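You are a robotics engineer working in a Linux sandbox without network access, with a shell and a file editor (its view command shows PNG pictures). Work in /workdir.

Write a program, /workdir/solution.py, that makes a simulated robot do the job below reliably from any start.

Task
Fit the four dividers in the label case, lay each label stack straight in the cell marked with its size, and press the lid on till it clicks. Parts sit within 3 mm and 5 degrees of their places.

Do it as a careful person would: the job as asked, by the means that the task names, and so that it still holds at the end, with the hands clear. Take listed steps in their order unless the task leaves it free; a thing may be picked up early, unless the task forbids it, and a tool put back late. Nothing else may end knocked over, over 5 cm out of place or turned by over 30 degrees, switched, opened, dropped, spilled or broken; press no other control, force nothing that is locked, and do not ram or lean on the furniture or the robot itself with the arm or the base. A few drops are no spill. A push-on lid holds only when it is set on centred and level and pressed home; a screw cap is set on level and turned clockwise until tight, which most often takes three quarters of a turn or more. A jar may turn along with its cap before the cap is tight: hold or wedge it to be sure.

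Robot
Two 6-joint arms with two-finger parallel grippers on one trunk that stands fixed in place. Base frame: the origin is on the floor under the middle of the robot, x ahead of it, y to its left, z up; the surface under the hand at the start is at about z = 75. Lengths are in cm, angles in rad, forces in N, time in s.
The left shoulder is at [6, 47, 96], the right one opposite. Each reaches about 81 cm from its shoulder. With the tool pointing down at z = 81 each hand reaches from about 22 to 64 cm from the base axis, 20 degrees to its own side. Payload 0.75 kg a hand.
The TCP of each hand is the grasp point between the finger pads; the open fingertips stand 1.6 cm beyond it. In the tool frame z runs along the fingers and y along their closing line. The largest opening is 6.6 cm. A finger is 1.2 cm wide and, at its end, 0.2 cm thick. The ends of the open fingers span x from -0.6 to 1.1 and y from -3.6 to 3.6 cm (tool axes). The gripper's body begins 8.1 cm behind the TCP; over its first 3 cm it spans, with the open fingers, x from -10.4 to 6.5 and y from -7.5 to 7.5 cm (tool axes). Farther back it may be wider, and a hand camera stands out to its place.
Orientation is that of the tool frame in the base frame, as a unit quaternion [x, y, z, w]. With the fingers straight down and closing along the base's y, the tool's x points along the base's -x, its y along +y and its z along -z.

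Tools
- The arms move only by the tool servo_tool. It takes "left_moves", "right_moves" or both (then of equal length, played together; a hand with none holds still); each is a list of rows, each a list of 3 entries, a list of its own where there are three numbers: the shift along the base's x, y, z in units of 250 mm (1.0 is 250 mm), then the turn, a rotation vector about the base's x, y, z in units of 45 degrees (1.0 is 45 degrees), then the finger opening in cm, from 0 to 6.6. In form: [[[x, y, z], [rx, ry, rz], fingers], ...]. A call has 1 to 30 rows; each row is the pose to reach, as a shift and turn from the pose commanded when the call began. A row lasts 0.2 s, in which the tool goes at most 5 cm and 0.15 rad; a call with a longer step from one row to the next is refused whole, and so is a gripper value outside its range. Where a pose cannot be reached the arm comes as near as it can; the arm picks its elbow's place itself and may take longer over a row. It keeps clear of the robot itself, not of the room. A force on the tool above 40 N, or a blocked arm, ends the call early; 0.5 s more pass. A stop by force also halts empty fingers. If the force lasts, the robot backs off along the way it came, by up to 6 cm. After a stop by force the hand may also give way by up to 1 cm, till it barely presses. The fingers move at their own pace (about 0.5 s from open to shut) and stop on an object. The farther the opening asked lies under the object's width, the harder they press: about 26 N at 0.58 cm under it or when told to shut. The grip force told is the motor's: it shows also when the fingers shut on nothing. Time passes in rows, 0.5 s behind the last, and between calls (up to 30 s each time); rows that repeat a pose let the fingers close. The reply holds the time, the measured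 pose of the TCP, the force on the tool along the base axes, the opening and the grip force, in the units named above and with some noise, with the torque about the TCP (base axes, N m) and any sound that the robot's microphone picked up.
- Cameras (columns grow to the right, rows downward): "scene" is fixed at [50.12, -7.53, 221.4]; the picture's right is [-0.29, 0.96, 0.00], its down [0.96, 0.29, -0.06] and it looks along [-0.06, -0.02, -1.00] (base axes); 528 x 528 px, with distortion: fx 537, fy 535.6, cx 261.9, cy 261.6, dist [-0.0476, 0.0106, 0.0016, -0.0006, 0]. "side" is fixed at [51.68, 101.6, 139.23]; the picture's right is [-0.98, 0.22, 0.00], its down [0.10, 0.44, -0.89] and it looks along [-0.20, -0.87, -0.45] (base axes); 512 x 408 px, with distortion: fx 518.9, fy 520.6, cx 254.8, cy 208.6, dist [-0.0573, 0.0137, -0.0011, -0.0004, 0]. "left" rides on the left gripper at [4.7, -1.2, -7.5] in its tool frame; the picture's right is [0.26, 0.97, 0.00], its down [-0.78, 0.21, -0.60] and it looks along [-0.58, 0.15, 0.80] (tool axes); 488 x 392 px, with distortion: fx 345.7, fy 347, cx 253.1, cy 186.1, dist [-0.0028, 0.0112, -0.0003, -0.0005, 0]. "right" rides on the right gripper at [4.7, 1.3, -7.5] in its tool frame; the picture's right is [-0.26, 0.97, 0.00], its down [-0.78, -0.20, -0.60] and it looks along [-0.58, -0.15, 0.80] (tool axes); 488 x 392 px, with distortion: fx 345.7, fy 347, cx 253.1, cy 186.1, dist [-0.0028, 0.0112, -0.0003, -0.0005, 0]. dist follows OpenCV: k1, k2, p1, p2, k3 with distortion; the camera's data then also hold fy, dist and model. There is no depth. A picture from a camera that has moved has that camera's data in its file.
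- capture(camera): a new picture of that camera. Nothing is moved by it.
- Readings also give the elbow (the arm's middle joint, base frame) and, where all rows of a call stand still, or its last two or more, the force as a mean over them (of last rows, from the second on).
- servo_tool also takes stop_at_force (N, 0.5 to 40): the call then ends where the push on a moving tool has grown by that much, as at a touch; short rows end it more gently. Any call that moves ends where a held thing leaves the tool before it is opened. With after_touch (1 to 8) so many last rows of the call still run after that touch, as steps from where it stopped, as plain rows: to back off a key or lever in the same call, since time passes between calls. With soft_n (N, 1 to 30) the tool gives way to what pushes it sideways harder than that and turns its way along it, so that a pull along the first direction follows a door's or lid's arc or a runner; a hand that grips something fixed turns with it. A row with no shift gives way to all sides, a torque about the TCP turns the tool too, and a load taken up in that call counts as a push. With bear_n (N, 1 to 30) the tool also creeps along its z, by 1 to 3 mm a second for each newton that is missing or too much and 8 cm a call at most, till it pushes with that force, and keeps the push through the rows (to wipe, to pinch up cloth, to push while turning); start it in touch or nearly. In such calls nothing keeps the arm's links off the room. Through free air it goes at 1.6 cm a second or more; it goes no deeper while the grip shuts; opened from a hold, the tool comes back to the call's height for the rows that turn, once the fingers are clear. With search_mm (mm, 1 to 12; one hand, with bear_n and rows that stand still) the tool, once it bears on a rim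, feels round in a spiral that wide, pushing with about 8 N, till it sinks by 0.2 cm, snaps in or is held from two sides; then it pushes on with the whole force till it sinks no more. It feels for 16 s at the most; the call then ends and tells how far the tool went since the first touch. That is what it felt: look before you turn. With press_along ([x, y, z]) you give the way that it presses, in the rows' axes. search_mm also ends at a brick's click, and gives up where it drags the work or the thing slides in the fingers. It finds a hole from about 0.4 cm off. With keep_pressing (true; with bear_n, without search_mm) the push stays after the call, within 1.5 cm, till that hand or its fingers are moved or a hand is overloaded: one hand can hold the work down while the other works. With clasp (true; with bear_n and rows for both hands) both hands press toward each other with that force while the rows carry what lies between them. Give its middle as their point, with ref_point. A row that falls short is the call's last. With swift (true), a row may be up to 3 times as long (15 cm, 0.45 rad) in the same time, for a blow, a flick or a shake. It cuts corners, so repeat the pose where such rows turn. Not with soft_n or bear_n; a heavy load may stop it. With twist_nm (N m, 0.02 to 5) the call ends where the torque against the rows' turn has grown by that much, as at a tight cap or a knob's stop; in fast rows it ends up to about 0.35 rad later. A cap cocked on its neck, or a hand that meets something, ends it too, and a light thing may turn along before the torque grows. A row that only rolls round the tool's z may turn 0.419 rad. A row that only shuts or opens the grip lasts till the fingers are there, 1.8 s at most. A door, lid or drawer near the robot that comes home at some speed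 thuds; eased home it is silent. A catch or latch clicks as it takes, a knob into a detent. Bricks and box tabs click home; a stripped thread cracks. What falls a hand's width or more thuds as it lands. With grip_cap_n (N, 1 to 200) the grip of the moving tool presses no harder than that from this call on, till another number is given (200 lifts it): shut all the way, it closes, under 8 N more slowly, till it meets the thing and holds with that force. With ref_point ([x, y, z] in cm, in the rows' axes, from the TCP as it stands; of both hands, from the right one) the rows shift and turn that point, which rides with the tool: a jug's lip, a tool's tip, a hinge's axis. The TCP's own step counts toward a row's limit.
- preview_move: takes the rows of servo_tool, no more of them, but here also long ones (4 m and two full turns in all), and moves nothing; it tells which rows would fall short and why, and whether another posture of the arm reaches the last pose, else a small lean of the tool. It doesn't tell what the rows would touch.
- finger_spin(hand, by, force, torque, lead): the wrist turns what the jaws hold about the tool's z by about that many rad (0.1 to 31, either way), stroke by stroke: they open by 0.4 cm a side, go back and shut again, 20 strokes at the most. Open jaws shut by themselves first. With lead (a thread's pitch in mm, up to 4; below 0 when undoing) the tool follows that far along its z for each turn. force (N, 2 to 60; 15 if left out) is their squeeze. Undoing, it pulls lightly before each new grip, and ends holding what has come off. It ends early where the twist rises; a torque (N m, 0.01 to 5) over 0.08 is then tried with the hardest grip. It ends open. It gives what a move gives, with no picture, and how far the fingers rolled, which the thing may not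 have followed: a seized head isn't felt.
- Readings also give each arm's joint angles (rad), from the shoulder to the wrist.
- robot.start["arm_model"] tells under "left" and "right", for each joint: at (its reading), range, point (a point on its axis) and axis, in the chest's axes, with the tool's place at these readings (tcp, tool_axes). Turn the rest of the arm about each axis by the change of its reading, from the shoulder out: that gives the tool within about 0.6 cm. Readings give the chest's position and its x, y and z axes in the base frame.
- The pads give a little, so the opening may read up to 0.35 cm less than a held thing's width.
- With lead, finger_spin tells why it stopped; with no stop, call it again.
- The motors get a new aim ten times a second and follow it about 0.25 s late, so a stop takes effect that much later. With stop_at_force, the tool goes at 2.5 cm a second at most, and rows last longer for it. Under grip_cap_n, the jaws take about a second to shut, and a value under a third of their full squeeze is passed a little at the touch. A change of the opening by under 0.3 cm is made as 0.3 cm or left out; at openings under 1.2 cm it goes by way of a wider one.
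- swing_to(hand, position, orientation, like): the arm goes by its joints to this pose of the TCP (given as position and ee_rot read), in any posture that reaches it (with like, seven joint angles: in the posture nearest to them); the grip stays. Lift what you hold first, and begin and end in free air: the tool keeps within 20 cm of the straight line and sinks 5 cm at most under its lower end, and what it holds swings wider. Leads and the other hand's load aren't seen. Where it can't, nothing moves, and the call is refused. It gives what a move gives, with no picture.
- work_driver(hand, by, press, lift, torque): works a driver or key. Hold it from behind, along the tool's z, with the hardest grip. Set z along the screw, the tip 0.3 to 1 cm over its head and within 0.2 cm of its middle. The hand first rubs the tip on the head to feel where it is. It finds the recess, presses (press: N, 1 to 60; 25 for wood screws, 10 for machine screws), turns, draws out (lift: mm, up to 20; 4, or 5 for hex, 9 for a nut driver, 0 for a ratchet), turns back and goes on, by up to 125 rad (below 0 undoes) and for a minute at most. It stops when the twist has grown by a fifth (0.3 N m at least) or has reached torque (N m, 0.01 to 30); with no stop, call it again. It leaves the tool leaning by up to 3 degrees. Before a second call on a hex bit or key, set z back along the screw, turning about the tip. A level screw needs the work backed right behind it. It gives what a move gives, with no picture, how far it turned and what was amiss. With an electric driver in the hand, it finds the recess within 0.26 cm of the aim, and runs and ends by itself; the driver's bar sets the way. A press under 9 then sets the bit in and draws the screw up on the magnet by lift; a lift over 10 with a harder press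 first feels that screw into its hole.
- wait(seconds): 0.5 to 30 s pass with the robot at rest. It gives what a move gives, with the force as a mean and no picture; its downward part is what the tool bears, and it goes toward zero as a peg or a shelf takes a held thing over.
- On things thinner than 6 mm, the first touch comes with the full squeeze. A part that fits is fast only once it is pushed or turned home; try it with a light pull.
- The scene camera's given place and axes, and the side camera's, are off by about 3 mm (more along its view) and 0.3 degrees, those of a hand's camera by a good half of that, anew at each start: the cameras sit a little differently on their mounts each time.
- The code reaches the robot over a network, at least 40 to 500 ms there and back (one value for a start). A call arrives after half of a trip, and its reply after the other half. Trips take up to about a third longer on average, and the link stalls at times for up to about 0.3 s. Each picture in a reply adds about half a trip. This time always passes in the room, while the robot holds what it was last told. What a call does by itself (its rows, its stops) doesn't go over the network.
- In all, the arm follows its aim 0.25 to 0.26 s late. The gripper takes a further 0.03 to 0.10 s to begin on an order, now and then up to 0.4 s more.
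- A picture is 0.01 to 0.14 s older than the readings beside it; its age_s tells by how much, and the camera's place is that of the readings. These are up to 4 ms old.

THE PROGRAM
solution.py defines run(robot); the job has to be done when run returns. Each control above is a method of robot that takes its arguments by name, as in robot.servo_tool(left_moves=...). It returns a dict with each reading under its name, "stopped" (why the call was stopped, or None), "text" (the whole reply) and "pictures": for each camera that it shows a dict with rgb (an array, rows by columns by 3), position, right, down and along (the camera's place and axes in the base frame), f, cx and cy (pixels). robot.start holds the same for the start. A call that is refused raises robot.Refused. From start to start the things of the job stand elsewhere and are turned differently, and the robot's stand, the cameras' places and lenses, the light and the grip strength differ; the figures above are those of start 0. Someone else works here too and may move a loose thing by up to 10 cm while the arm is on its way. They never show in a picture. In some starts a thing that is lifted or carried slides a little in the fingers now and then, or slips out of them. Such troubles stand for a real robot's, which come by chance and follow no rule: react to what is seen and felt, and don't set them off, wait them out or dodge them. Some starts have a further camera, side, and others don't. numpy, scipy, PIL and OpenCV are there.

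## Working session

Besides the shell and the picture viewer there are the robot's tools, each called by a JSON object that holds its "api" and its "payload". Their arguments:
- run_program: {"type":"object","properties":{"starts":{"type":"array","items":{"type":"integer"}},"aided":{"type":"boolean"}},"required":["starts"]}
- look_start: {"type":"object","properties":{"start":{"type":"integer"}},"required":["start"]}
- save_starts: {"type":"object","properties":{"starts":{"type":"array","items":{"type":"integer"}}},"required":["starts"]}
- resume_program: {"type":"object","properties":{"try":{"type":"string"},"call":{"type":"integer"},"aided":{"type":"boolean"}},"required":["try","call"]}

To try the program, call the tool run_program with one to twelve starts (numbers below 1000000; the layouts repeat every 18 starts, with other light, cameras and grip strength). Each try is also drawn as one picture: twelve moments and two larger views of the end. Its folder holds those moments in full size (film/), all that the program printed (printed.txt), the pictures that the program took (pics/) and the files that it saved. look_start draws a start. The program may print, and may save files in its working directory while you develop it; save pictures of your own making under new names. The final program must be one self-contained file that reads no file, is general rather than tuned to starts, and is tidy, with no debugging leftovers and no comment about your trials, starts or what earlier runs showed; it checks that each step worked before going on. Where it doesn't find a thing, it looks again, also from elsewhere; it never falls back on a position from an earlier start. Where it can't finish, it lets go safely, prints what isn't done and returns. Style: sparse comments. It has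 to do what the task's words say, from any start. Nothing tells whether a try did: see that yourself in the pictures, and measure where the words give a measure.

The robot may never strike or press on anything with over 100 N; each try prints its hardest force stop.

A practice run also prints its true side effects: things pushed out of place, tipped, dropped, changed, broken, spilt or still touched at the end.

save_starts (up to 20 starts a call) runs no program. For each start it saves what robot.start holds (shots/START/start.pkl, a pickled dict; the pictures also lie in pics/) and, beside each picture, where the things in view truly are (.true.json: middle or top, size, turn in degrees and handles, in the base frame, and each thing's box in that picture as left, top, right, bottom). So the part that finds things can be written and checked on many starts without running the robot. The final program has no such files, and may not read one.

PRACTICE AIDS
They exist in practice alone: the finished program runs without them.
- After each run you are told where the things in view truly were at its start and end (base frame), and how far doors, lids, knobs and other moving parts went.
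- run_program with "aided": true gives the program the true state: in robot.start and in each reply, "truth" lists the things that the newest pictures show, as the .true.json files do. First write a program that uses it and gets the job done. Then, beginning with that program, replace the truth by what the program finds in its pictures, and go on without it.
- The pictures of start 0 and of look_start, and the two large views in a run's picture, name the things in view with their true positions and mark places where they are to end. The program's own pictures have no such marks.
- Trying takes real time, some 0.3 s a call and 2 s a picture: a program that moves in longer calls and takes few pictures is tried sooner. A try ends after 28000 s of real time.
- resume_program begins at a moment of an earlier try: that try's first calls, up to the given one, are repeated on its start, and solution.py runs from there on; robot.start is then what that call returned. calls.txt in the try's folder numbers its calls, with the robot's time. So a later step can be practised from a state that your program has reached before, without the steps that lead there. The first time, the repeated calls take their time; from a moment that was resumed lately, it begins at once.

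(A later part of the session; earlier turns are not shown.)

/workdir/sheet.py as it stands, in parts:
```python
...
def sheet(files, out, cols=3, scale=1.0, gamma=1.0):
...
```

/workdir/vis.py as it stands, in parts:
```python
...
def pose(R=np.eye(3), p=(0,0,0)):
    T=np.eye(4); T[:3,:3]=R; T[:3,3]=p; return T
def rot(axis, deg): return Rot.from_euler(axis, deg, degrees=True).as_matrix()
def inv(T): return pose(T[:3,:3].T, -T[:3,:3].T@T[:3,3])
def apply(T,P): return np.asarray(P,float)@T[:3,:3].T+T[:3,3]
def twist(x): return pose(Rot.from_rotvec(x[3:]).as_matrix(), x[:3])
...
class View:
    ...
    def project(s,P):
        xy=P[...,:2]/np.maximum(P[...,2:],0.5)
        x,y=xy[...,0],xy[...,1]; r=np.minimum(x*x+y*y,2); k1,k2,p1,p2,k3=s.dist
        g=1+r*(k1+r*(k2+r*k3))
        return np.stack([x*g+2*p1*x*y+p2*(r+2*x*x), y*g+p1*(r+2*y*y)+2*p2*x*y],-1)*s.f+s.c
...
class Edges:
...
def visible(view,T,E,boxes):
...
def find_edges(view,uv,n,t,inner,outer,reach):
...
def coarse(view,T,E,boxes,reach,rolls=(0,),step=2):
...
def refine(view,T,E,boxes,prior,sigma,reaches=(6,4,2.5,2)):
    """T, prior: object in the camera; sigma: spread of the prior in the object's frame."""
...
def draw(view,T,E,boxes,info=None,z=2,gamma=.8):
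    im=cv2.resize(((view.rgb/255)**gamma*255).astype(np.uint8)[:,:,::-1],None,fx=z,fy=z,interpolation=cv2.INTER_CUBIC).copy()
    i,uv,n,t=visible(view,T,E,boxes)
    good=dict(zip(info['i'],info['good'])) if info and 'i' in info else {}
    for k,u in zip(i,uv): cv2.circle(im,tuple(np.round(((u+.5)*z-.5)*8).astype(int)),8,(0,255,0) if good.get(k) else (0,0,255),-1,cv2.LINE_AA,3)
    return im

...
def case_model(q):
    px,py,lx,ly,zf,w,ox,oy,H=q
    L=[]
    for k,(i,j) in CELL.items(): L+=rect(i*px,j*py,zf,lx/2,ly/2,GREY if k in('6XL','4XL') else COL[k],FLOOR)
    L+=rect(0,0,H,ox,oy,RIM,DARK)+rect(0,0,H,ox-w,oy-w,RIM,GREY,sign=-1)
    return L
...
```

View /workdir/viz/a.png

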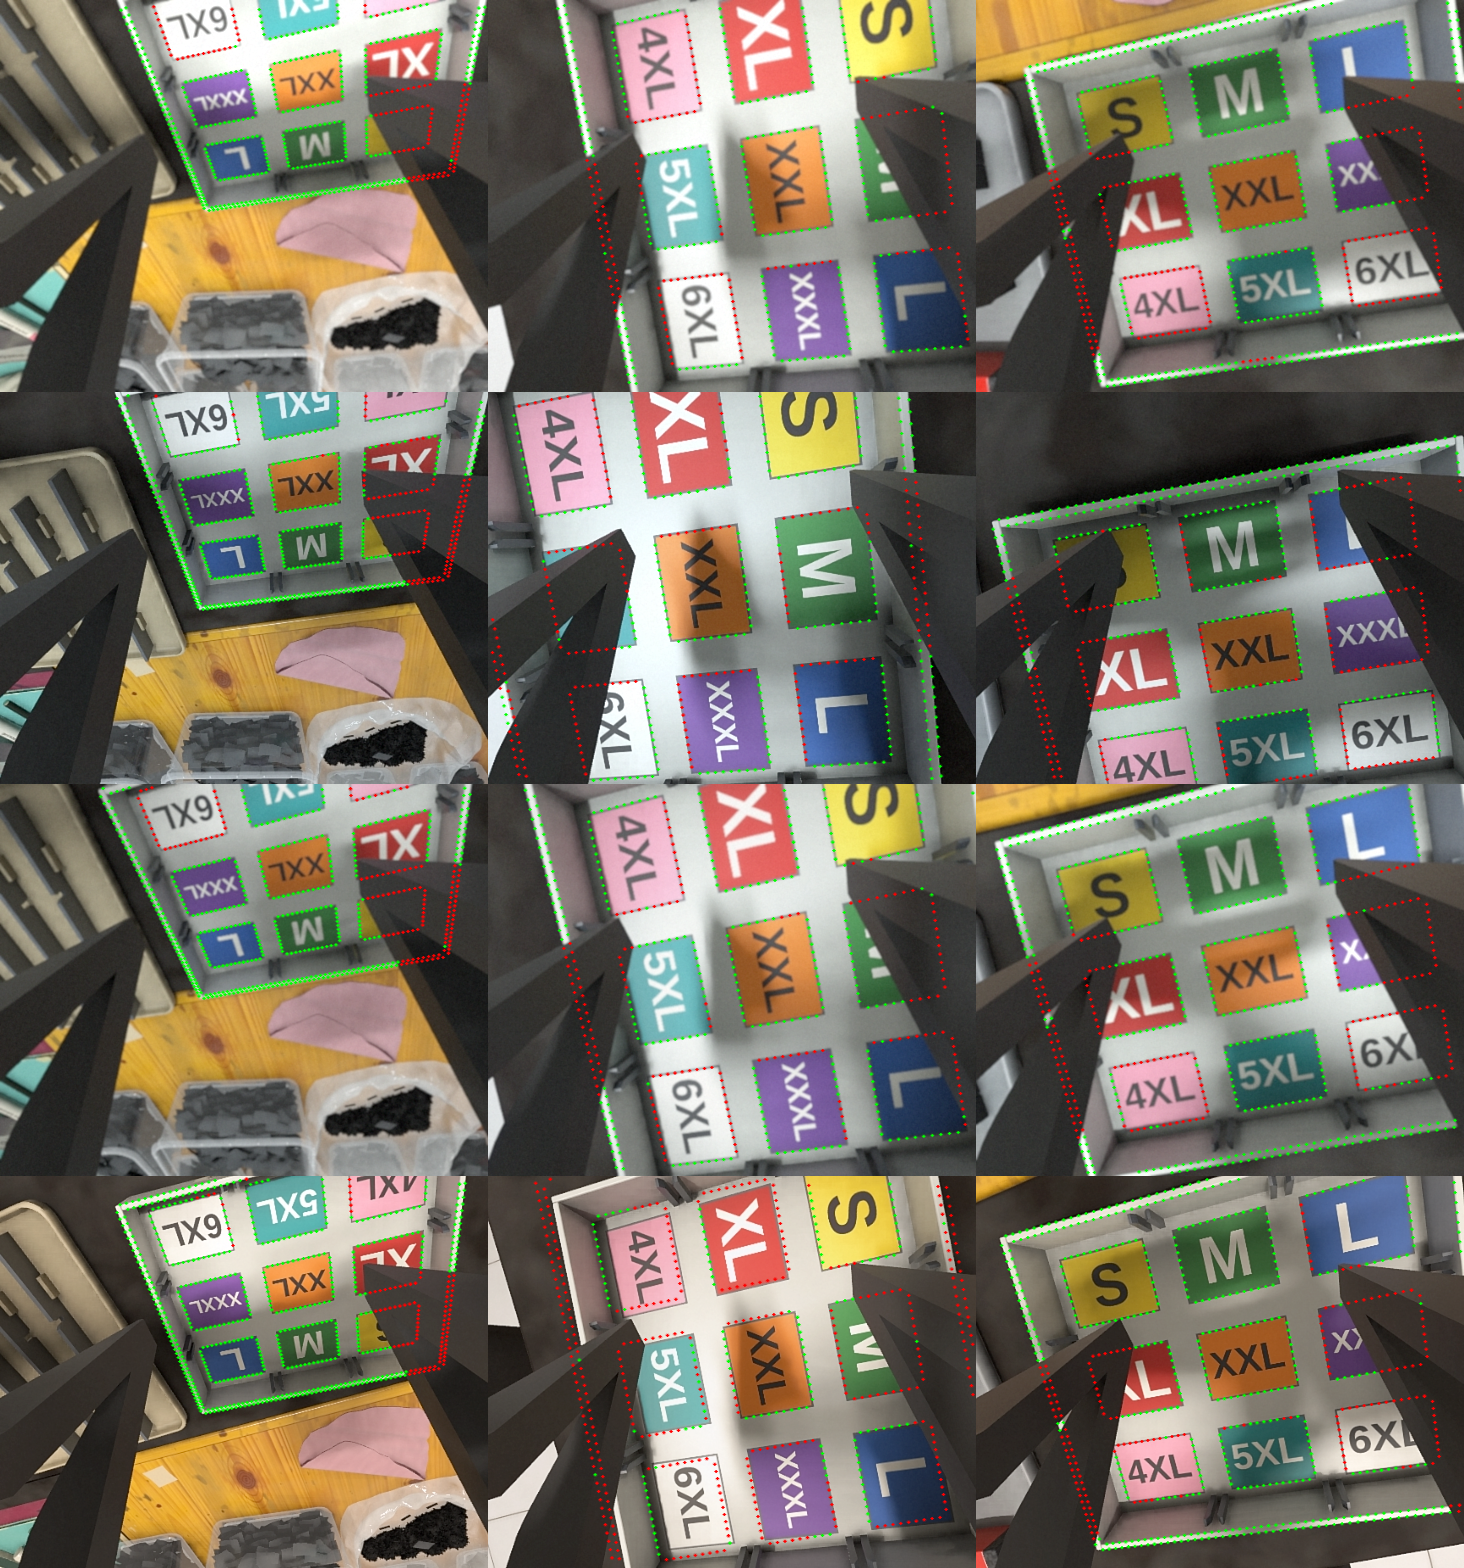

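```bash
cd /workdir; cat > kin.py <<'EOF'
from vis import *
UP=np.array([6.,0,30.]); 
def fk(h,q,frames=False):
    s=1 if h=='left' else -1
    R=rot('z',np.degrees(-s*q[0])); p=np.array([6,47.*s,96]); A=[(p,np.array([0,0,-s*1.]))]
    A.append((p,R[:,1])); R=R@rot('y',np.degrees(q[1])); p=p+R@UP
    A.append((p,R[:,1])); R=R@rot('y',np.degrees(q[2])); p=p+R@[0,0,30.]
    A.append((p,-s*R[:,2])); R=R@rot('z',np.degrees(-s*q[3]))
    A.append((p,R[:,1])); R=R@rot('y',np.degrees(q[4]))
    A.append((p,-s*R[:,2])); R=R@rot('z',np.degrees(-s*q[5])); p=p+R@[0,0,19.97]
    T=pose(R,p)
    return (T,A) if frames else T
def jac(h,q):
    T,A=fk(h,q,True)
    return np.stack([np.r_[np.cross(a,T[:3,3]-p),a] for p,a in A],1)
def q6(r,h): return np.delete(np.array(r[h+'_joint angles']),2)
def readpose(r,h): return pose(Rot.from_quat(r[h+'_ee_rot']).as_matrix(),r[h+'_position'])
def diff(A,B): return np.r_[A[:3,3]-B[:3,3],Rot.from_matrix(A[:3,:3]@B[:3,:3].T).as_rotvec()]
EOF
cat > t2.py <<'EOF'
from kin import *
import pickle
from scipy.optimize import least_squares
np.set_printoptions(precision=2,suppress=True,linewidth=170)
out=pickle.load(open('t1.pkl','rb'))
D=np.array([1,1,1,57.3,57.3,57.3])
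for st in (2,6,10,13):
    truth,log=pickle.load(open(f'runs/004_start{st}/log.pkl','rb'))
    e=np.array([diff(fk(c,q6(r,c)),readpose(r,c))*D for tag,c,p,r,cmd in log]); print('fk',e.mean(0),e.std(0))
    rows=[]
    for k,(tag,cam,p,r,cmd) in enumerate(log):
        if (st,k) not in out or cam!='right' or (tag=='step' and k%6): continue
        T,info,Tw=out[st,k]
        if info['share']<.53 or (st==6 and k<2): continue
        v=View(p); rows.append((k,q6(r,cam),inv(readpose(r,cam))@v.T@T,readpose(r,cam)))
    def res(x,full=False):
        W=Tw@twist(np.r_[x[6:8],0,0,0,x[8]]); o=[]
        for k,q,Tto,Tr in rows:
            pred=fk('right',q+x[:6])@inv(fk('right',q))@Tr@twist(np.r_[x[9:12],0,0,0])
            o.append(diff(W@inv(Tto),pred)*D)
        o=np.array(o)
        return o if full else np.r_[(o/[.05,.05,.05,.2,.2,.1]).ravel(),x[6:8]/.03,x[8]/.005,x[9:12]/.1]
    s=least_squares(res,np.zeros(12),loss='soft_l1')
    print(st,'off',np.degrees(s.x[:6]),s.x[6:8],np.degrees(s.x[8]),s.x[9:]); o=res(s.x,True); print(' rms',o.std(0))
    if st==2:
        for r_,oo in zip(rows,o): print(r_[0],r_[1],oo)
EOF
python3 t2.py
```

```text
fk [ 0.03  0.02 -0.02  0.01 -0.01  0.04] [0.03 0.03 0.03 0.07 0.06 0.08]
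2 off [ 1.23  0.3  -0.43 -3.6   0.6   1.18] [-0.03 -0.1 ] 0.14844245221432326 [ 0.1  -0.05 -0.23]
 rms [0.04 0.04 0.03 0.2  0.26 0.06]
0 [0.92 0.3  1.7  0.   1.13 0.92] [-0.01  0.01 -0.03 -0.05 -0.12  0.11]
1 [0.89 0.43 1.72 0.01 0.98 0.88] [ 0.05 -0.01  0.   -0.07  0.01  0.07]
2 [ 1.02  0.37  1.91 -0.45  0.74  1.33] [ 0.07 -0.07 -0.03 -0.21  0.06 -0.02]
3 [ 0.9   0.43  1.74 -0.02  0.97  1.68] [ 0.02  0.03  0.01 -0.49  0.25 -0.11]
4 [0.83 0.42 1.8  0.23 0.77 2.25] [-0.02 -0.04 -0.02  0.03  0.32  0.  ]
5 [0.7  0.45 1.92 0.93 0.55 1.52] [-0.03  0.01  0.02 -0.28 -0.21  0.  ]
6 [0.7  0.45 1.92 0.93 0.55 1.52] [-0.05 -0.01 -0.01 -0.18 -0.41  0.03]
10 [0.66 0.29 2.24 1.13 0.51 1.24] [-0.01  0.02  0.05 -0.39  0.02 -0.09]
11 [0.86 0.43 1.97 0.96 0.45 1.62] [ 0.1  -0.02  0.08 -0.51  0.59  0.01]
12 [0.52 0.44 1.94 0.92 0.65 1.38] [ 0.   -0.01 -0.03 -0.18  0.32 -0.1 ]
13 [0.68 0.44 1.95 0.95 0.56 1.48] [ 0.    0.02  0.03 -0.31  0.01 -0.02]
18 [0.68 0.44 1.95 0.95 0.56 1.48] [ 0.01  0.04  0.03 -0.27 -0.04 -0.02]
24 [0.68 0.44 1.96 0.95 0.56 1.49] [ 0.02  0.03  0.03 -0.26  0.01 -0.02]
30 [0.68 0.44 1.96 0.95 0.55 1.48] [ 0.    0.01  0.03 -0.3  -0.02  0.01]
36 [0.68 0.44 1.96 0.95 0.56 1.48] [-0.01  0.02  0.01 -0.35 -0.04  0.02]
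38 [ 0.83  0.42  1.74  0.02  1.   -0.75] [-0.01  0.13  0.01  0.28  0.04  0.01]
39 [ 1.01  0.47  1.77 -0.66  0.77 -1.67] [-0.   -0.01 -0.04  0.12  0.62  0.08]
fk [ 0.02  0.04 -0.01  0.04 -0.02  0.05] [0.03 0.03 0.03 0.06 0.05 0.08]
6 off [ 0.65  0.83 -1.05 -2.75  0.86 -1.95] [-0.03 -0.12] -0.13934507663009996 [-0.02  0.07  0.04]
 rms [0.05 0.06 0.01 0.28 0.18 0.14]
fk [ 0.04  0.01 -0.02  0.03 -0.02  0.01] [0.03 0.04 0.03 0.07 0.08 0.08]
10 off [ 1.61  0.24 -0.36 -3.76 -0.16  0.78] [ 0. -0.] 0.7094369104057328 [-0.13  0.19  0.09]
 rms [0.03 0.03 0.03 0.1  0.2  0.07]
fk [ 0.03  0.03  0.    0.01 -0.02  0.04] [0.04 0.03 0.04 0.08 0.07 0.07]
13 off [-0.7  -0.97  1.01  2.67 -0.84  1.97] [0.02 0.03] 0.33658405845552625 [0.26 0.04 0.07]
 rms [0.04 0.05 0.05 0.23 0.21 0.12]
```

```bash
cd /workdir; python3 - <<'EOF'
import pickle, numpy as np, cv2, sheet
truth,log=pickle.load(open('runs/004_start6/log.pkl','rb'))
ims=[]
for k in (5,6,7,9):
    tag,c,p,r,cmd=log[k]; print(r['right_finger_gap'])
    im=((p['rgb'][:,:,::-1]/255.)**.5*255).astype(np.uint8)
    im=cv2.resize(im,None,fx=1.6,fy=1.6,interpolation=cv2.INTER_CUBIC)
    for u in range(0,488,50): cv2.putText(im,str(u),(int(u*1.6),10),0,.35,(255,0,0),1); cv2.line(im,(int(u*1.6),0),(int(u*1.6),5),(255,0,0))
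    for u in range(50,392,50): cv2.putText(im,str(u),(0,int(u*1.6)),0,.35,(255,0,0),1); cv2.line(im,(0,int(u*1.6)),(5,int(u*1.6)),(255,0,0))
    ims.append(im)
sheet.sheet(ims,'viz/a.png',2,1)
EOF
```

```text
6.6
4.5
2.7
0.2
```

View /workdir/viz/a.png

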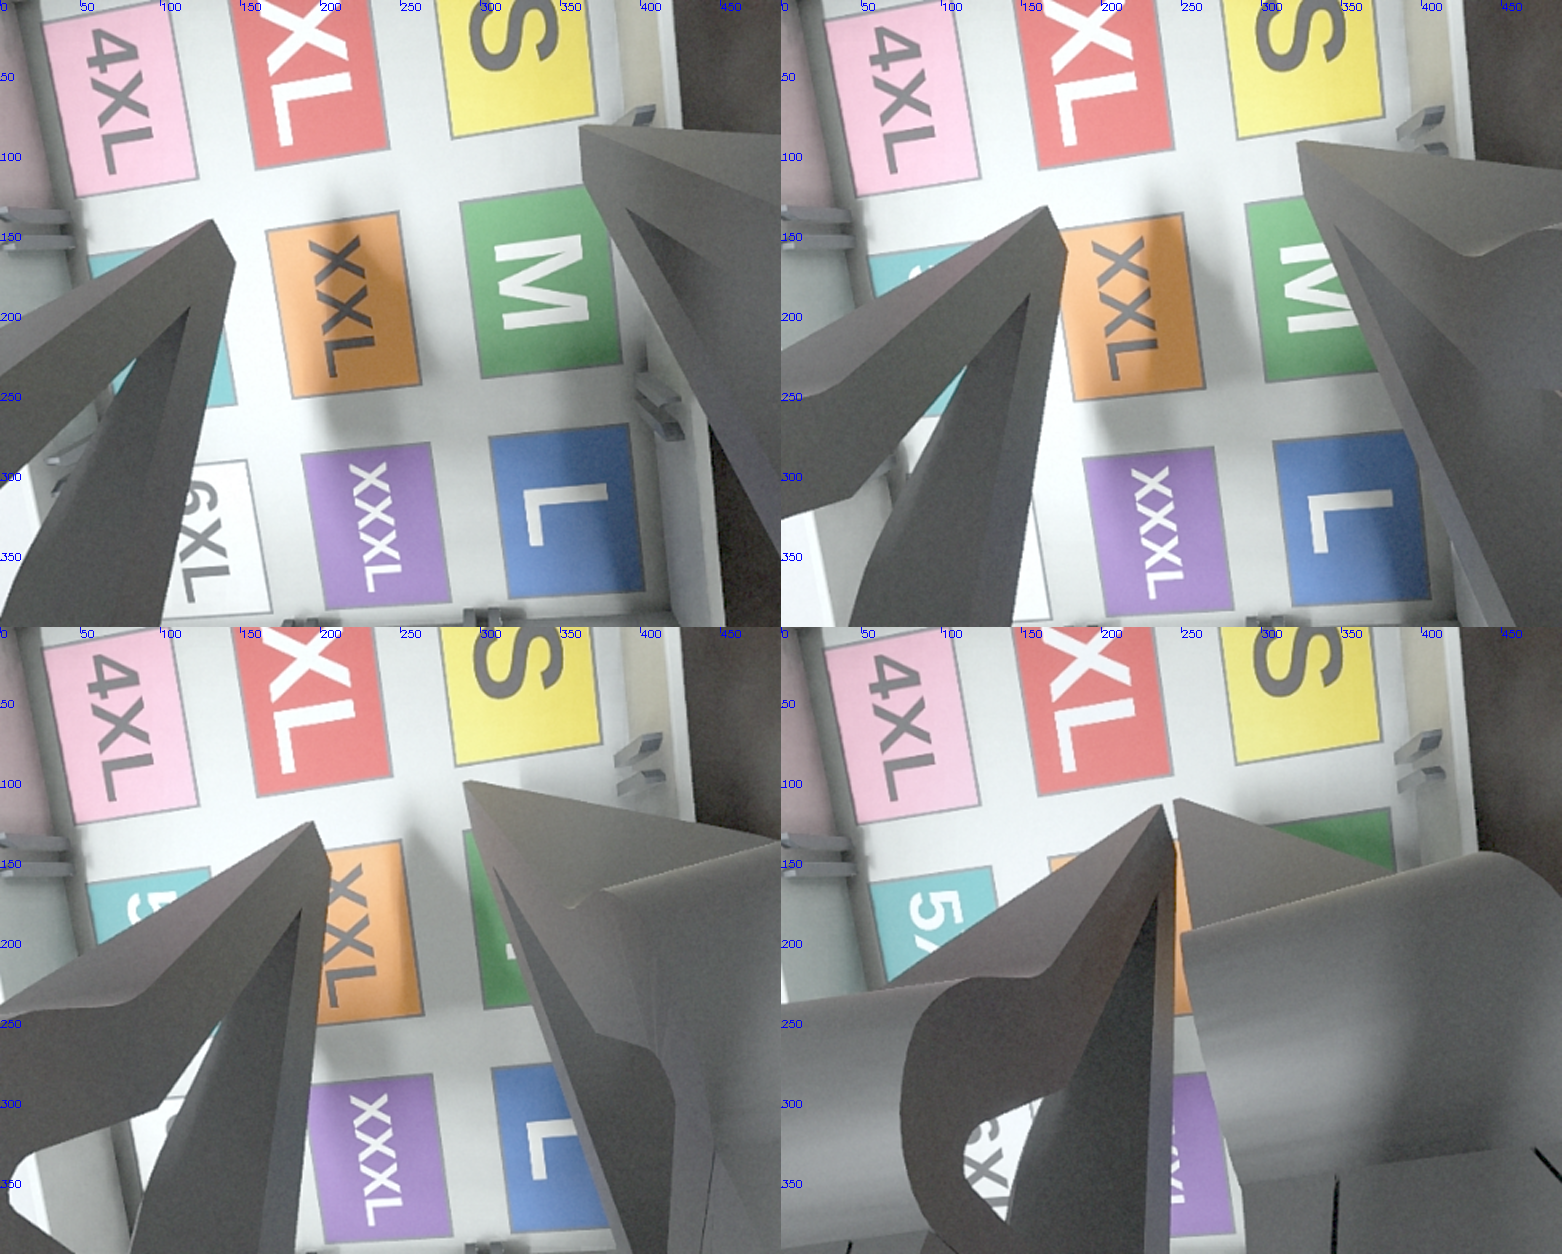

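```bash
cd /workdir; cat > t3.py <<'EOF'
from kin import *
import pickle, sheet
from scipy.optimize import least_squares
np.set_printoptions(precision=3,suppress=True,linewidth=170)
truth,log=pickle.load(open('runs/004_start6/log.pkl','rb'))
v=View(log[5][2]); M=inv(readpose(log[5][3],'right'))@v.T; print(M)
def u(x,y,ox=0,oy=0): return (np.array([x-ox,y-oy])+.5)/1.6-.5
pts=[(6.6,-1,'A',u(213,219)),(6.6,-1,'B',u(236,263)),(6.6,1,'A',u(579,126)),(6.6,1,'B',u(583,181)),(2.7,-1,'A',u(313,821,0,627)),(2.7,-1,'B',u(331,865,0,627)),(2.7,1,'A',u(463,782,0,627)),(.2,-1,'A',u(1161,804,781,627)),(.2,-1,'B',u(1175,848,781,627)),(.2,1,'A',u(1174,799,781,627))]
lines=[(6.6,-1,'o',u(0,352)),(6.6,-1,'i',u(161,626)),(6.6,1,'o',u(780,135)),(6.6,1,'i',u(780,525)),(2.7,-1,'o',u(0,1005,0,627)),(2.7,-1,'i',u(297,1253,0,627)),(2.7,1,'o',u(780,842,0,627)),(2.7,1,'i',u(635,1253,0,627)),(.2,-1,'o',u(888,981,781,627)),(.2,-1,'i',u(1172,1253,781,627)),(.2,1,'o',u(1395,873,781,627))]
def geo(x,g,s):
    xa,xb,zt,y0,th,dx1,dy1,dx2,dy2=x[:9]; y=g/2+y0
    A=np.array([xa,s*y,zt]); B=np.array([xb,s*y,zt]); A2=A+[0,s*th,0]
    return dict(A=A,B=B,o=(A2,A2+3*np.array([dx1,s*dy1,-1])),i=(B,B+3*np.array([-dx2,s*dy2,-1])))
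def res(x):
    Mi=inv(pose(p=[0,x[9],0])@M); r=[]
    for g,s,k,uv in pts: r+=list(v.project(apply(Mi,geo(x,g,s)[k]))-uv)
    for g,s,k,uv in lines:
        a,b=v.project(apply(Mi,np.array(geo(x,g,s)[k]))); t=(b-a)/np.linalg.norm(b-a); r.append(t[0]*(uv-a)[1]-t[1]*(uv-a)[0])
    return np.r_[r,(x[4]-.12)*20]
s=least_squares(res,[.6,-.3,1.6,0,.15,.3,.3,.3,0,0]); print(s.x,s.fun)
EOF
python3 t3.py
```

```text
[[-0.256 -0.776 -0.576  4.69 ]
 [ 0.967 -0.204 -0.155  1.19 ]
 [ 0.003 -0.597  0.802 -7.551]
 [ 0.     0.     0.     1.   ]]
[ 0.921 -0.018  1.331 -0.01   0.077  0.172  0.508  0.421  0.128  0.135] [  0.202  -0.394  -0.149  -1.382   2.367   0.451   2.264  -1.34    1.112  -0.486   0.945   0.13    1.212   0.613   1.985  -0.463   2.23    1.262   0.193   1.092 -10.365
   0.781  -2.582  -3.64    3.194  -2.177   0.078  -0.92    3.532  -3.507   1.986  -0.866]
```

```bash
cd /workdir; cat > t3.py <<'EOF'
from kin import *
import pickle, sheet
from scipy.optimize import least_squares
np.set_printoptions(precision=3,suppress=True,linewidth=170)
data=[]; keys=[]
for st in (2,6,10,13):
    truth,log=pickle.load(open(f'runs/004_start{st}/log.pkl','rb'))
    for k,(tag,c,p,r,cmd) in enumerate(log):
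        if tag=='gap' or (tag=='case' and k>=10):
            if (st,c) not in keys: keys.append((st,c))
            v=View(p); data.append((keys.index((st,c)),v,r[c+'_finger_gap'],c, inv(readpose(r,c))@v.T))
def nominal(c):
    s=1 if c=='right' else -1
    z=np.array([-4.7,-1.25*s,6.5]); z=np.array([-.5765,-.1533*s,.8025]); z/=np.linalg.norm(z); x=np.cross([0,0,1],z); x*=-1/np.linalg.norm(x); 
    return pose(np.stack([x,np.cross(z,x),z],1),[4.7,1.25*s,-7.5])
print(nominal('right'),nominal('left'))
def geo(x,g,s):
    xa,xb,za,zb,ya,yb,yo,dx1,dy1,dx2,dy2=x[:11]; y=g/2
    A=np.array([xa,s*(y+ya),za]); B=np.array([xb,s*(y+yb),zb]); A2=np.array([xa,s*(y+yo),za])
    d1=np.array([dx1,s*dy1,-1]); d2=np.array([-dx2,s*dy2,-1])
    return [(A+.15*(B-A),A+.85*(B-A),(0,-s,0),(55,55,55),(170,170,170)),(A2+.2*d1,A2+3.2*d1,(1,s*.5,.5),(55,55,55),(170,170,170)),(B+.2*d2,B+4*d2,(0,-s,0),(55,55,55),(170,170,170))]
def pts(x,g):
    L=geo(x,g,-1)+geo(x,g,1); n=[5,16,20]*2
    return np.vstack([np.linspace(l[0],l[1],k) for l,k in zip(L,n)]),np.vstack([np.tile((l[1]-l[0])/np.linalg.norm(l[1]-l[0]),(k,1)) for l,k in zip(L,n)]),np.vstack([np.tile(l[2],(k,1)) for l,k in zip(L,n)])
x=np.r_[.92,-.02,1.33,1.33,0,0,.08,.172,.508,.421,.128,np.zeros(6*len(keys))]
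def Tc(x,ki,c): return inv(nominal(c)@pose(Rot.from_rotvec(x[14+6*ki:17+6*ki]).as_matrix()))@pose(p=-x[11+6*ki:14+6*ki])
for reach in (14,10,6,4,3,2):
    obs=[]
    for ki,v,g,c,M in data:
        E=Edges.__new__(Edges); E.P,E.D,E.O=pts(x,g); T=Tc(x,ki,c)
        i,uv,n,t=visible(v,T,E,[])
        near=(1 if c=='right' else -1)
        keep=~((i//41==(near+1)//2)&(g<4)&(i%41<5))&~((i//41==(near+1)//2)&(g<2.5)&(i%41>=21))&~((g<2)&(i%41>14)&(i%41<21))
        i,uv,n,t=i[keep],uv[keep],n[keep],t[keep]
        off,wt=find_edges(v,uv,n,t,np.full((len(i),3),50.),np.full((len(i),3),170.),reach)
        obs.append((i,uv+off[:,None]*n,n,wt))
    def res(x,split=False):
        r=[]
        for (ki,v,g,c,M),(i,q,n,wt) in zip(data,obs):
            r.append(((q-v.project(apply(Tc(x,ki,c),pts(x,g)[0][i])))*n).sum(1)*wt)
        if split: return r
        return np.r_[np.concatenate(r),(x[11:].reshape(-1,6)/[.1,.1,.1,.002,.002,.002]).ravel(),(x[2]-x[3])/.02,(x[6]-x[4]-.1)/.03]
    s=least_squares(res,x,loss='cauchy',f_scale=reach/4,max_nfev=6,x_scale=np.r_[np.ones(11),np.tile([1,1,1,.05,.05,.05],len(keys))]); x=s.x
    print(reach,x[:11],np.median(np.abs(s.fun)))
for k,o in zip(keys,x[11:].reshape(-1,6)):
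    M=[d[4] for d in data if keys[d[0]]==k][0]; print(k,o[:3],np.degrees(o[3:]),'reported',M[:3,3]-nominal(k[1])[:3,3])
ims=[]
for j in (9,11,13,18,20,35):
    ki,v,g,c,M=data[j]; E=Edges.__new__(Edges); E.P,E.D,E.O=pts(x,g)
    ims.append(draw(v,Tc(x,ki,c),E,[],dict(i=obs[j][0],good=np.abs(res(x,True)[j])<.7),1,.5))
sheet.sheet(ims,'viz/a.png',3,1)
EOF
time python3 t3.py
```

```text
[[-0.257 -0.776 -0.577  4.7  ]
 [ 0.966 -0.206 -0.153  1.25 ]
 [-0.    -0.597  0.803 -7.5  ]
 [ 0.     0.     0.     1.   ]] [[ 0.257 -0.776 -0.577  4.7  ]
 [ 0.966  0.206  0.153 -1.25 ]
 [-0.    -0.597  0.803 -7.5  ]
 [ 0.     0.     0.     1.   ]]
14 [ 0.896 -0.053  1.387  1.394 -0.078 -0.065  0.117  0.166  0.541  0.445  0.13 ] 0.7218869060660285
10 [ 0.755 -0.188  1.726  1.695  0.006 -0.006  0.256  0.227  0.371  0.355  0.098] 0.16663914503517985
6 [ 0.772 -0.194  1.748  1.731  0.002 -0.008  0.21   0.209  0.417  0.362  0.1  ] 0.11702105874966234
4 [ 0.786 -0.189  1.75   1.729  0.001 -0.009  0.185  0.202  0.435  0.364  0.101] 0.08838158341690538
3 [ 0.789 -0.189  1.755  1.729  0.002 -0.009  0.177  0.2    0.439  0.365  0.101] 0.07811446375112027
2 [ 0.79  -0.189  1.762  1.736  0.002 -0.009  0.175  0.199  0.441  0.365  0.101] 0.07314667033459651
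(2, 'right') [ 0.036 -0.03  -0.068] [-0.126 -0.329 -0.002] reported [-0.071  0.048 -0.069]
(2, 'left') [-0.004 -0.172 -0.164] [-0.012  0.013  0.   ] reported [-0.087  0.05  -0.022]
(6, 'right') [-0.103  0.119  0.24 ] [-0.005 -0.025  0.016] reported [-0.01  -0.06  -0.051]
(6, 'left') [-0.021 -0.068  0.099] [0.029 0.244 0.001] reported [-0.085 -0.06  -0.03 ]
(10, 'right') [-0.17   0.177  0.146] [0.042 0.044 0.099] reported [-0.009  0.061 -0.029]
(13, 'right') [ 0.285  0.07  -0.009] [-0.023 -0.102 -0.046] reported [ 0.009  0.074 -0.042]
(13, 'left') [ 0.076 -0.137  0.001] [-0.     0.017 -0.102] reported [0.012 0.065 0.022]
real	0m25.913s
user	0m28.474s
sys	0m0.471s
```

View /workdir/viz/a.png

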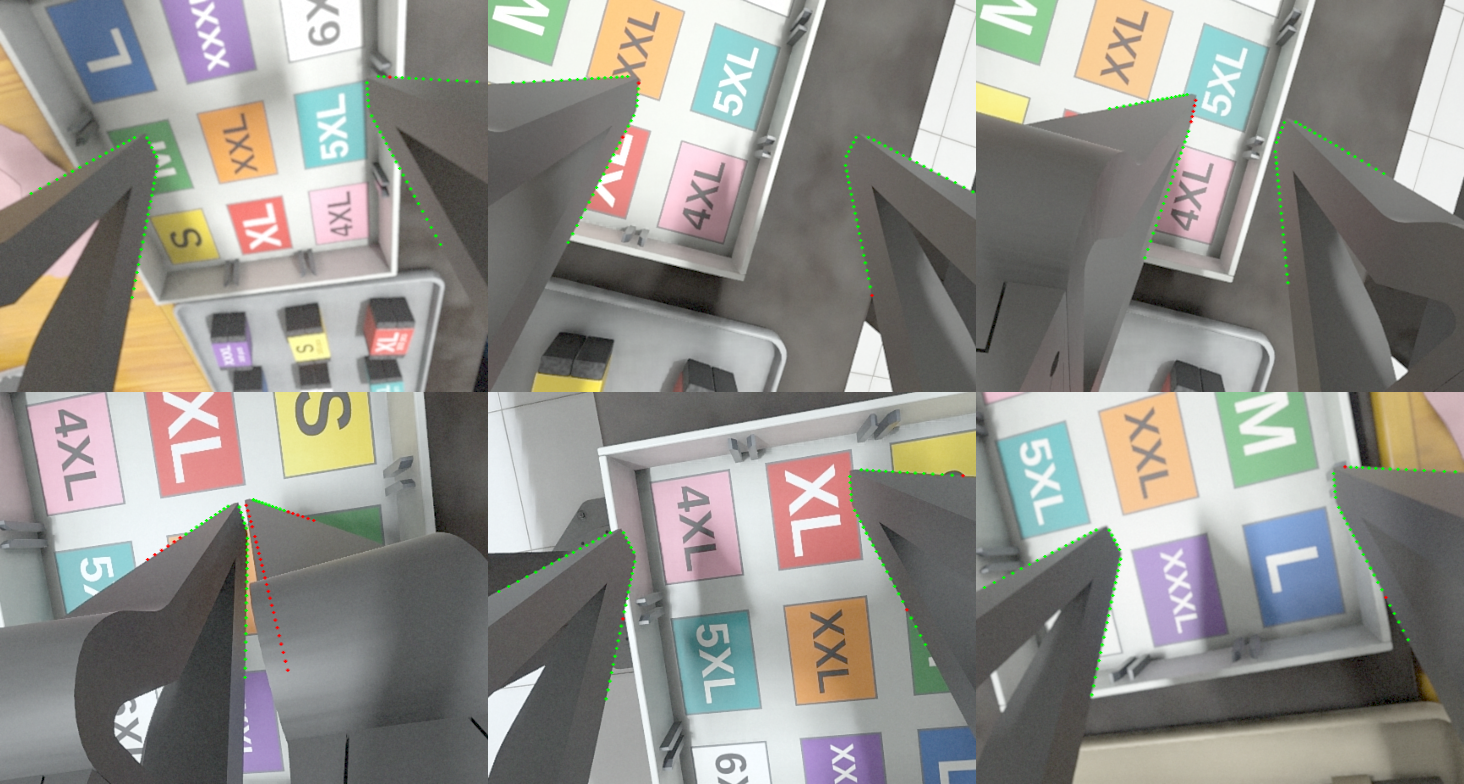

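```bash
cd /workdir; cat >> kin.py <<'EOF'
def nominal(c):
    s=1 if c=='right' else -1
    z=np.array([-.5765,-.1533*s,.8025]); z/=np.linalg.norm(z); x=-np.cross([0,0,1],z); x/=np.linalg.norm(x)
    return pose(np.stack([x,np.cross(z,x),z],1),[4.7,1.25*s,-7.5])
def finger_lines(g):
    L=[]
    for s in(-1,1):
        A=np.array([.79,s*g/2,1.75]); B=np.array([-.19,s*(g/2-.01),1.74]); A2=A+[0,s*.175,0]
        d1=np.array([.199,s*.441,-1]); d2=np.array([-.365,s*.101,-1]); a,b=(55,55,55),(170,170,170)
        L+=[(A+.15*(B-A),A+.85*(B-A),(0,-s,0),a,b),(A2+.2*d1,A2+3*d1,(1,s*.5,.5),a,b),(B+.2*d2,B+4*d2,(0,-s,0),a,b)]
    return L
def mask_fingers(v,M,g,grow=3):
    Mi=inv(M); v.mask[:]=0
    for s in(-1,1):
        wedge=[(x0+dx*d,s*(g/2+y0+dy*d),1.75-d) for d in(0,7.5) for x0,dx in((.79,.2),(-.19,-.365)) for y0,dy in((0,.1),(.18,.44))]
        hump=[(x,s*(g/2+y),z) for x,z in((2.25,-3.85),(2.8,-4.4),(3.1,-6.5),(0,-6.5),(0,-4)) for y in(.58,3.4)]
        for P in(wedge,hump):
            cv2.fillConvexPoly(v.mask,cv2.convexHull(np.round(v.project(apply(Mi,P))).astype(np.int32)),1)
    v.mask=cv2.dilate(v.mask,np.ones((2*grow+1,)*2,np.uint8))
MOUNT={(2,'right'):[.036,-.03,-.068],(2,'left'):[0,-.172,-.164],(6,'right'):[-.103,.119,.24],(6,'left'):[-.02,-.068,.1],(10,'right'):[-.17,.177,.146],(10,'left'):[0,0,0],(13,'right'):[.285,.07,-.01],(13,'left'):[.076,-.137,0]}
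EOF
cat > t4.py <<'EOF'
from kin import *
import pickle, sheet
from scipy.optimize import least_squares
np.set_printoptions(precision=3,suppress=True,linewidth=170)
OFF={2:[1.23,.3,-.43,-3.6,.6,1.18],6:[.65,.83,-1.05,-2.75,.86,-1.95],10:[1.61,.24,-.36,-3.76,-.16,.78],13:[-.7,-.97,1.01,2.67,-.84,1.97]}
q=np.array([5.1,6.1,3.53,4.52,.5,.3,7.8,9.3,3.]); B=WALLS+RIBS
data=[]
for st in OFF:
    truth,log=pickle.load(open(f'runs/004_start{st}/log.pkl','rb'))
    c=[t for t in truth if t['name']=='label case'][0]
    Tw=pose(rot('z',c['yaw']+90),c['centre'][:2]+[75])
    if st==6: Tw[:2,3]=(38.8,-1.3)
    for k,(tag,cam,p,r,cmd) in enumerate(log):
        if cam!='right' or tag=='step' or (st==6 and k<1): continue
        v=View(p); M=pose(p=MOUNT[st,cam])@nominal(cam); mask_fingers(v,M,r[cam+'_finger_gap'])
        T0=inv(fk(cam,q6(r,cam)+np.radians(OFF[st]))@M)@Tw; E=Edges(case_model(q),.35)
        T,sc=coarse(v,T0,E,B,12)
        T,info=refine(v,T,E,B,T0,np.array([2,2,2,.1,.1,.1]),(7,5,3,2,2))
        data.append([st,k,v,T,info])
for it in range(2):
    E=Edges(case_model(q),.35); n0=len(E.P)
    base=E.P.copy(); cnt=np.bincount(E.line)
    def P_of(q): return np.vstack([np.array(l[0])+(np.array(l[1])-l[0])*((np.arange(n)+.5)/n)[:,None] for l,n in zip(case_model(q),cnt)])
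    dP=[(P_of(q+d)-base)/1e-3 for d in np.eye(9)*1e-3]
    free=[2,3,4,5,6,7]; H=np.zeros((6,6)); g=np.zeros(6)
    for d in data:
        st,k,v,T,info=d; T,info=refine(v,T,E,B,T,np.array([2,2,2,.1,.1,.1]),(2,2)); d[3:]=T,info
        i=info['i'][info['good']]; n=info['nrm'][info['good']]; r=info['r'][info['good']]; u0=v.project(apply(T,E.P[i]))
        J=np.stack([((v.project(apply(T@twist(e),E.P[i]))-u0)*n).sum(1)/1e-4 for e in np.eye(6)*1e-4],1)
        Jq=np.stack([((v.project(apply(T,E.P[i]+1e-3*dP[j][i]))-u0)*n).sum(1)/1e-3 for j in free],1)
        Jq=Jq-J@np.linalg.lstsq(J,Jq,rcond=None)[0]; H+=Jq.T@Jq; g+=Jq.T@r
    q[free]+=np.linalg.solve(H,g); print(q)
E=Edges(case_model(q),.35)
for st in OFF:
    R=[[] for _ in range(44)]; s=[]
    for d in data:
        if d[0]!=st: continue
        T,info=refine(d[2],d[3],E,B,d[3],np.array([2,2,2,.1,.1,.1]),(3,3)); d[3:]=T,info; s.append((info['share'],info['rms']))
        for i,r,w in zip(info['i'],info['r'],info['wt']):
            if w>.3: R[E.line[i]].append(r)
    m=[np.median(np.concatenate(R[4*j:4*j+4])) for j in range(11)]
    print(st,np.array(m),np.min(s,0),np.max(s,0))
pickle.dump([(d[0],d[1],d[3]) for d in data],open('t4.pkl','wb'))
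ims=[]
for d in data:
    if (d[0],d[1]) in((13,1),(13,12),(6,12),(6,10),(13,38),(6,3)):
        v,T=d[2],d[3]
        for (c,ax) in [((7.5,-3.05),0),((7.5,3.05),0),((-7.5,-3.05),0),((2.55,-9),1),((-2.55,-9),1),((2.55,9),1)]:
            u=v.project(apply(T,[c[0],c[1],1.5]))
            if not v.free(u[None],25)[0]: continue
            im=cv2.resize(((v.rgb/255)**.6*255).astype(np.uint8)[:,:,::-1],None,fx=5,fy=5,interpolation=cv2.INTER_CUBIC)
            sg=np.sign(c[ax])
            for w,dep,z in [(w,dep,z) for w in(-.45,-.2,.2,.45) for dep,z in((.4,.5),(.4,2.3))]+[(w,dep,2.5) for w in(-.325,.325) for dep in(0,.4)]:
                P=np.array([c[0],c[1],z]); P[ax]-=sg*dep; P[1-ax]+=w
                cv2.circle(im,tuple(np.round((v.project(apply(T,P))+.5)*5).astype(int)),2,(0,0,255),-1)
            x,y=np.round(u*5).astype(int); ims.append(im[y-120:y+120,x-120:x+120])
sheet.sheet(ims[:12],'viz/a.png',6,1)
EOF
time python3 t4.py
```

```text
[5.1   6.1   3.574 4.57  0.472 0.29  7.794 9.293 3.   ]
[5.1   6.1   3.587 4.585 0.466 0.289 7.8   9.298 3.   ]
2 [-0.366 -0.176 -0.211 -0.352 -0.173 -0.169  0.413 -0.126  0.565  0.186  0.101] [0.929 0.225] [1.    0.373]
6 [-0.133  0.049  0.017 -0.019 -0.015  0.045  0.201  0.067  0.219 -0.047 -0.058] [0.513 0.139] [1.    0.236]
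10 [-0.335 -0.145 -0.194 -0.259 -0.15  -0.132  0.315 -0.086  0.511  0.158  0.1  ] [0.939 0.202] [1.    0.369]
13 [-0.093  0.048  0.002 -0.021  0.01   0.041  0.244  0.041  0.223 -0.095 -0.093] [0.965 0.128] [1.    0.233]
real	0m5.557s
user	0m5.002s
sys	0m0.846s
```

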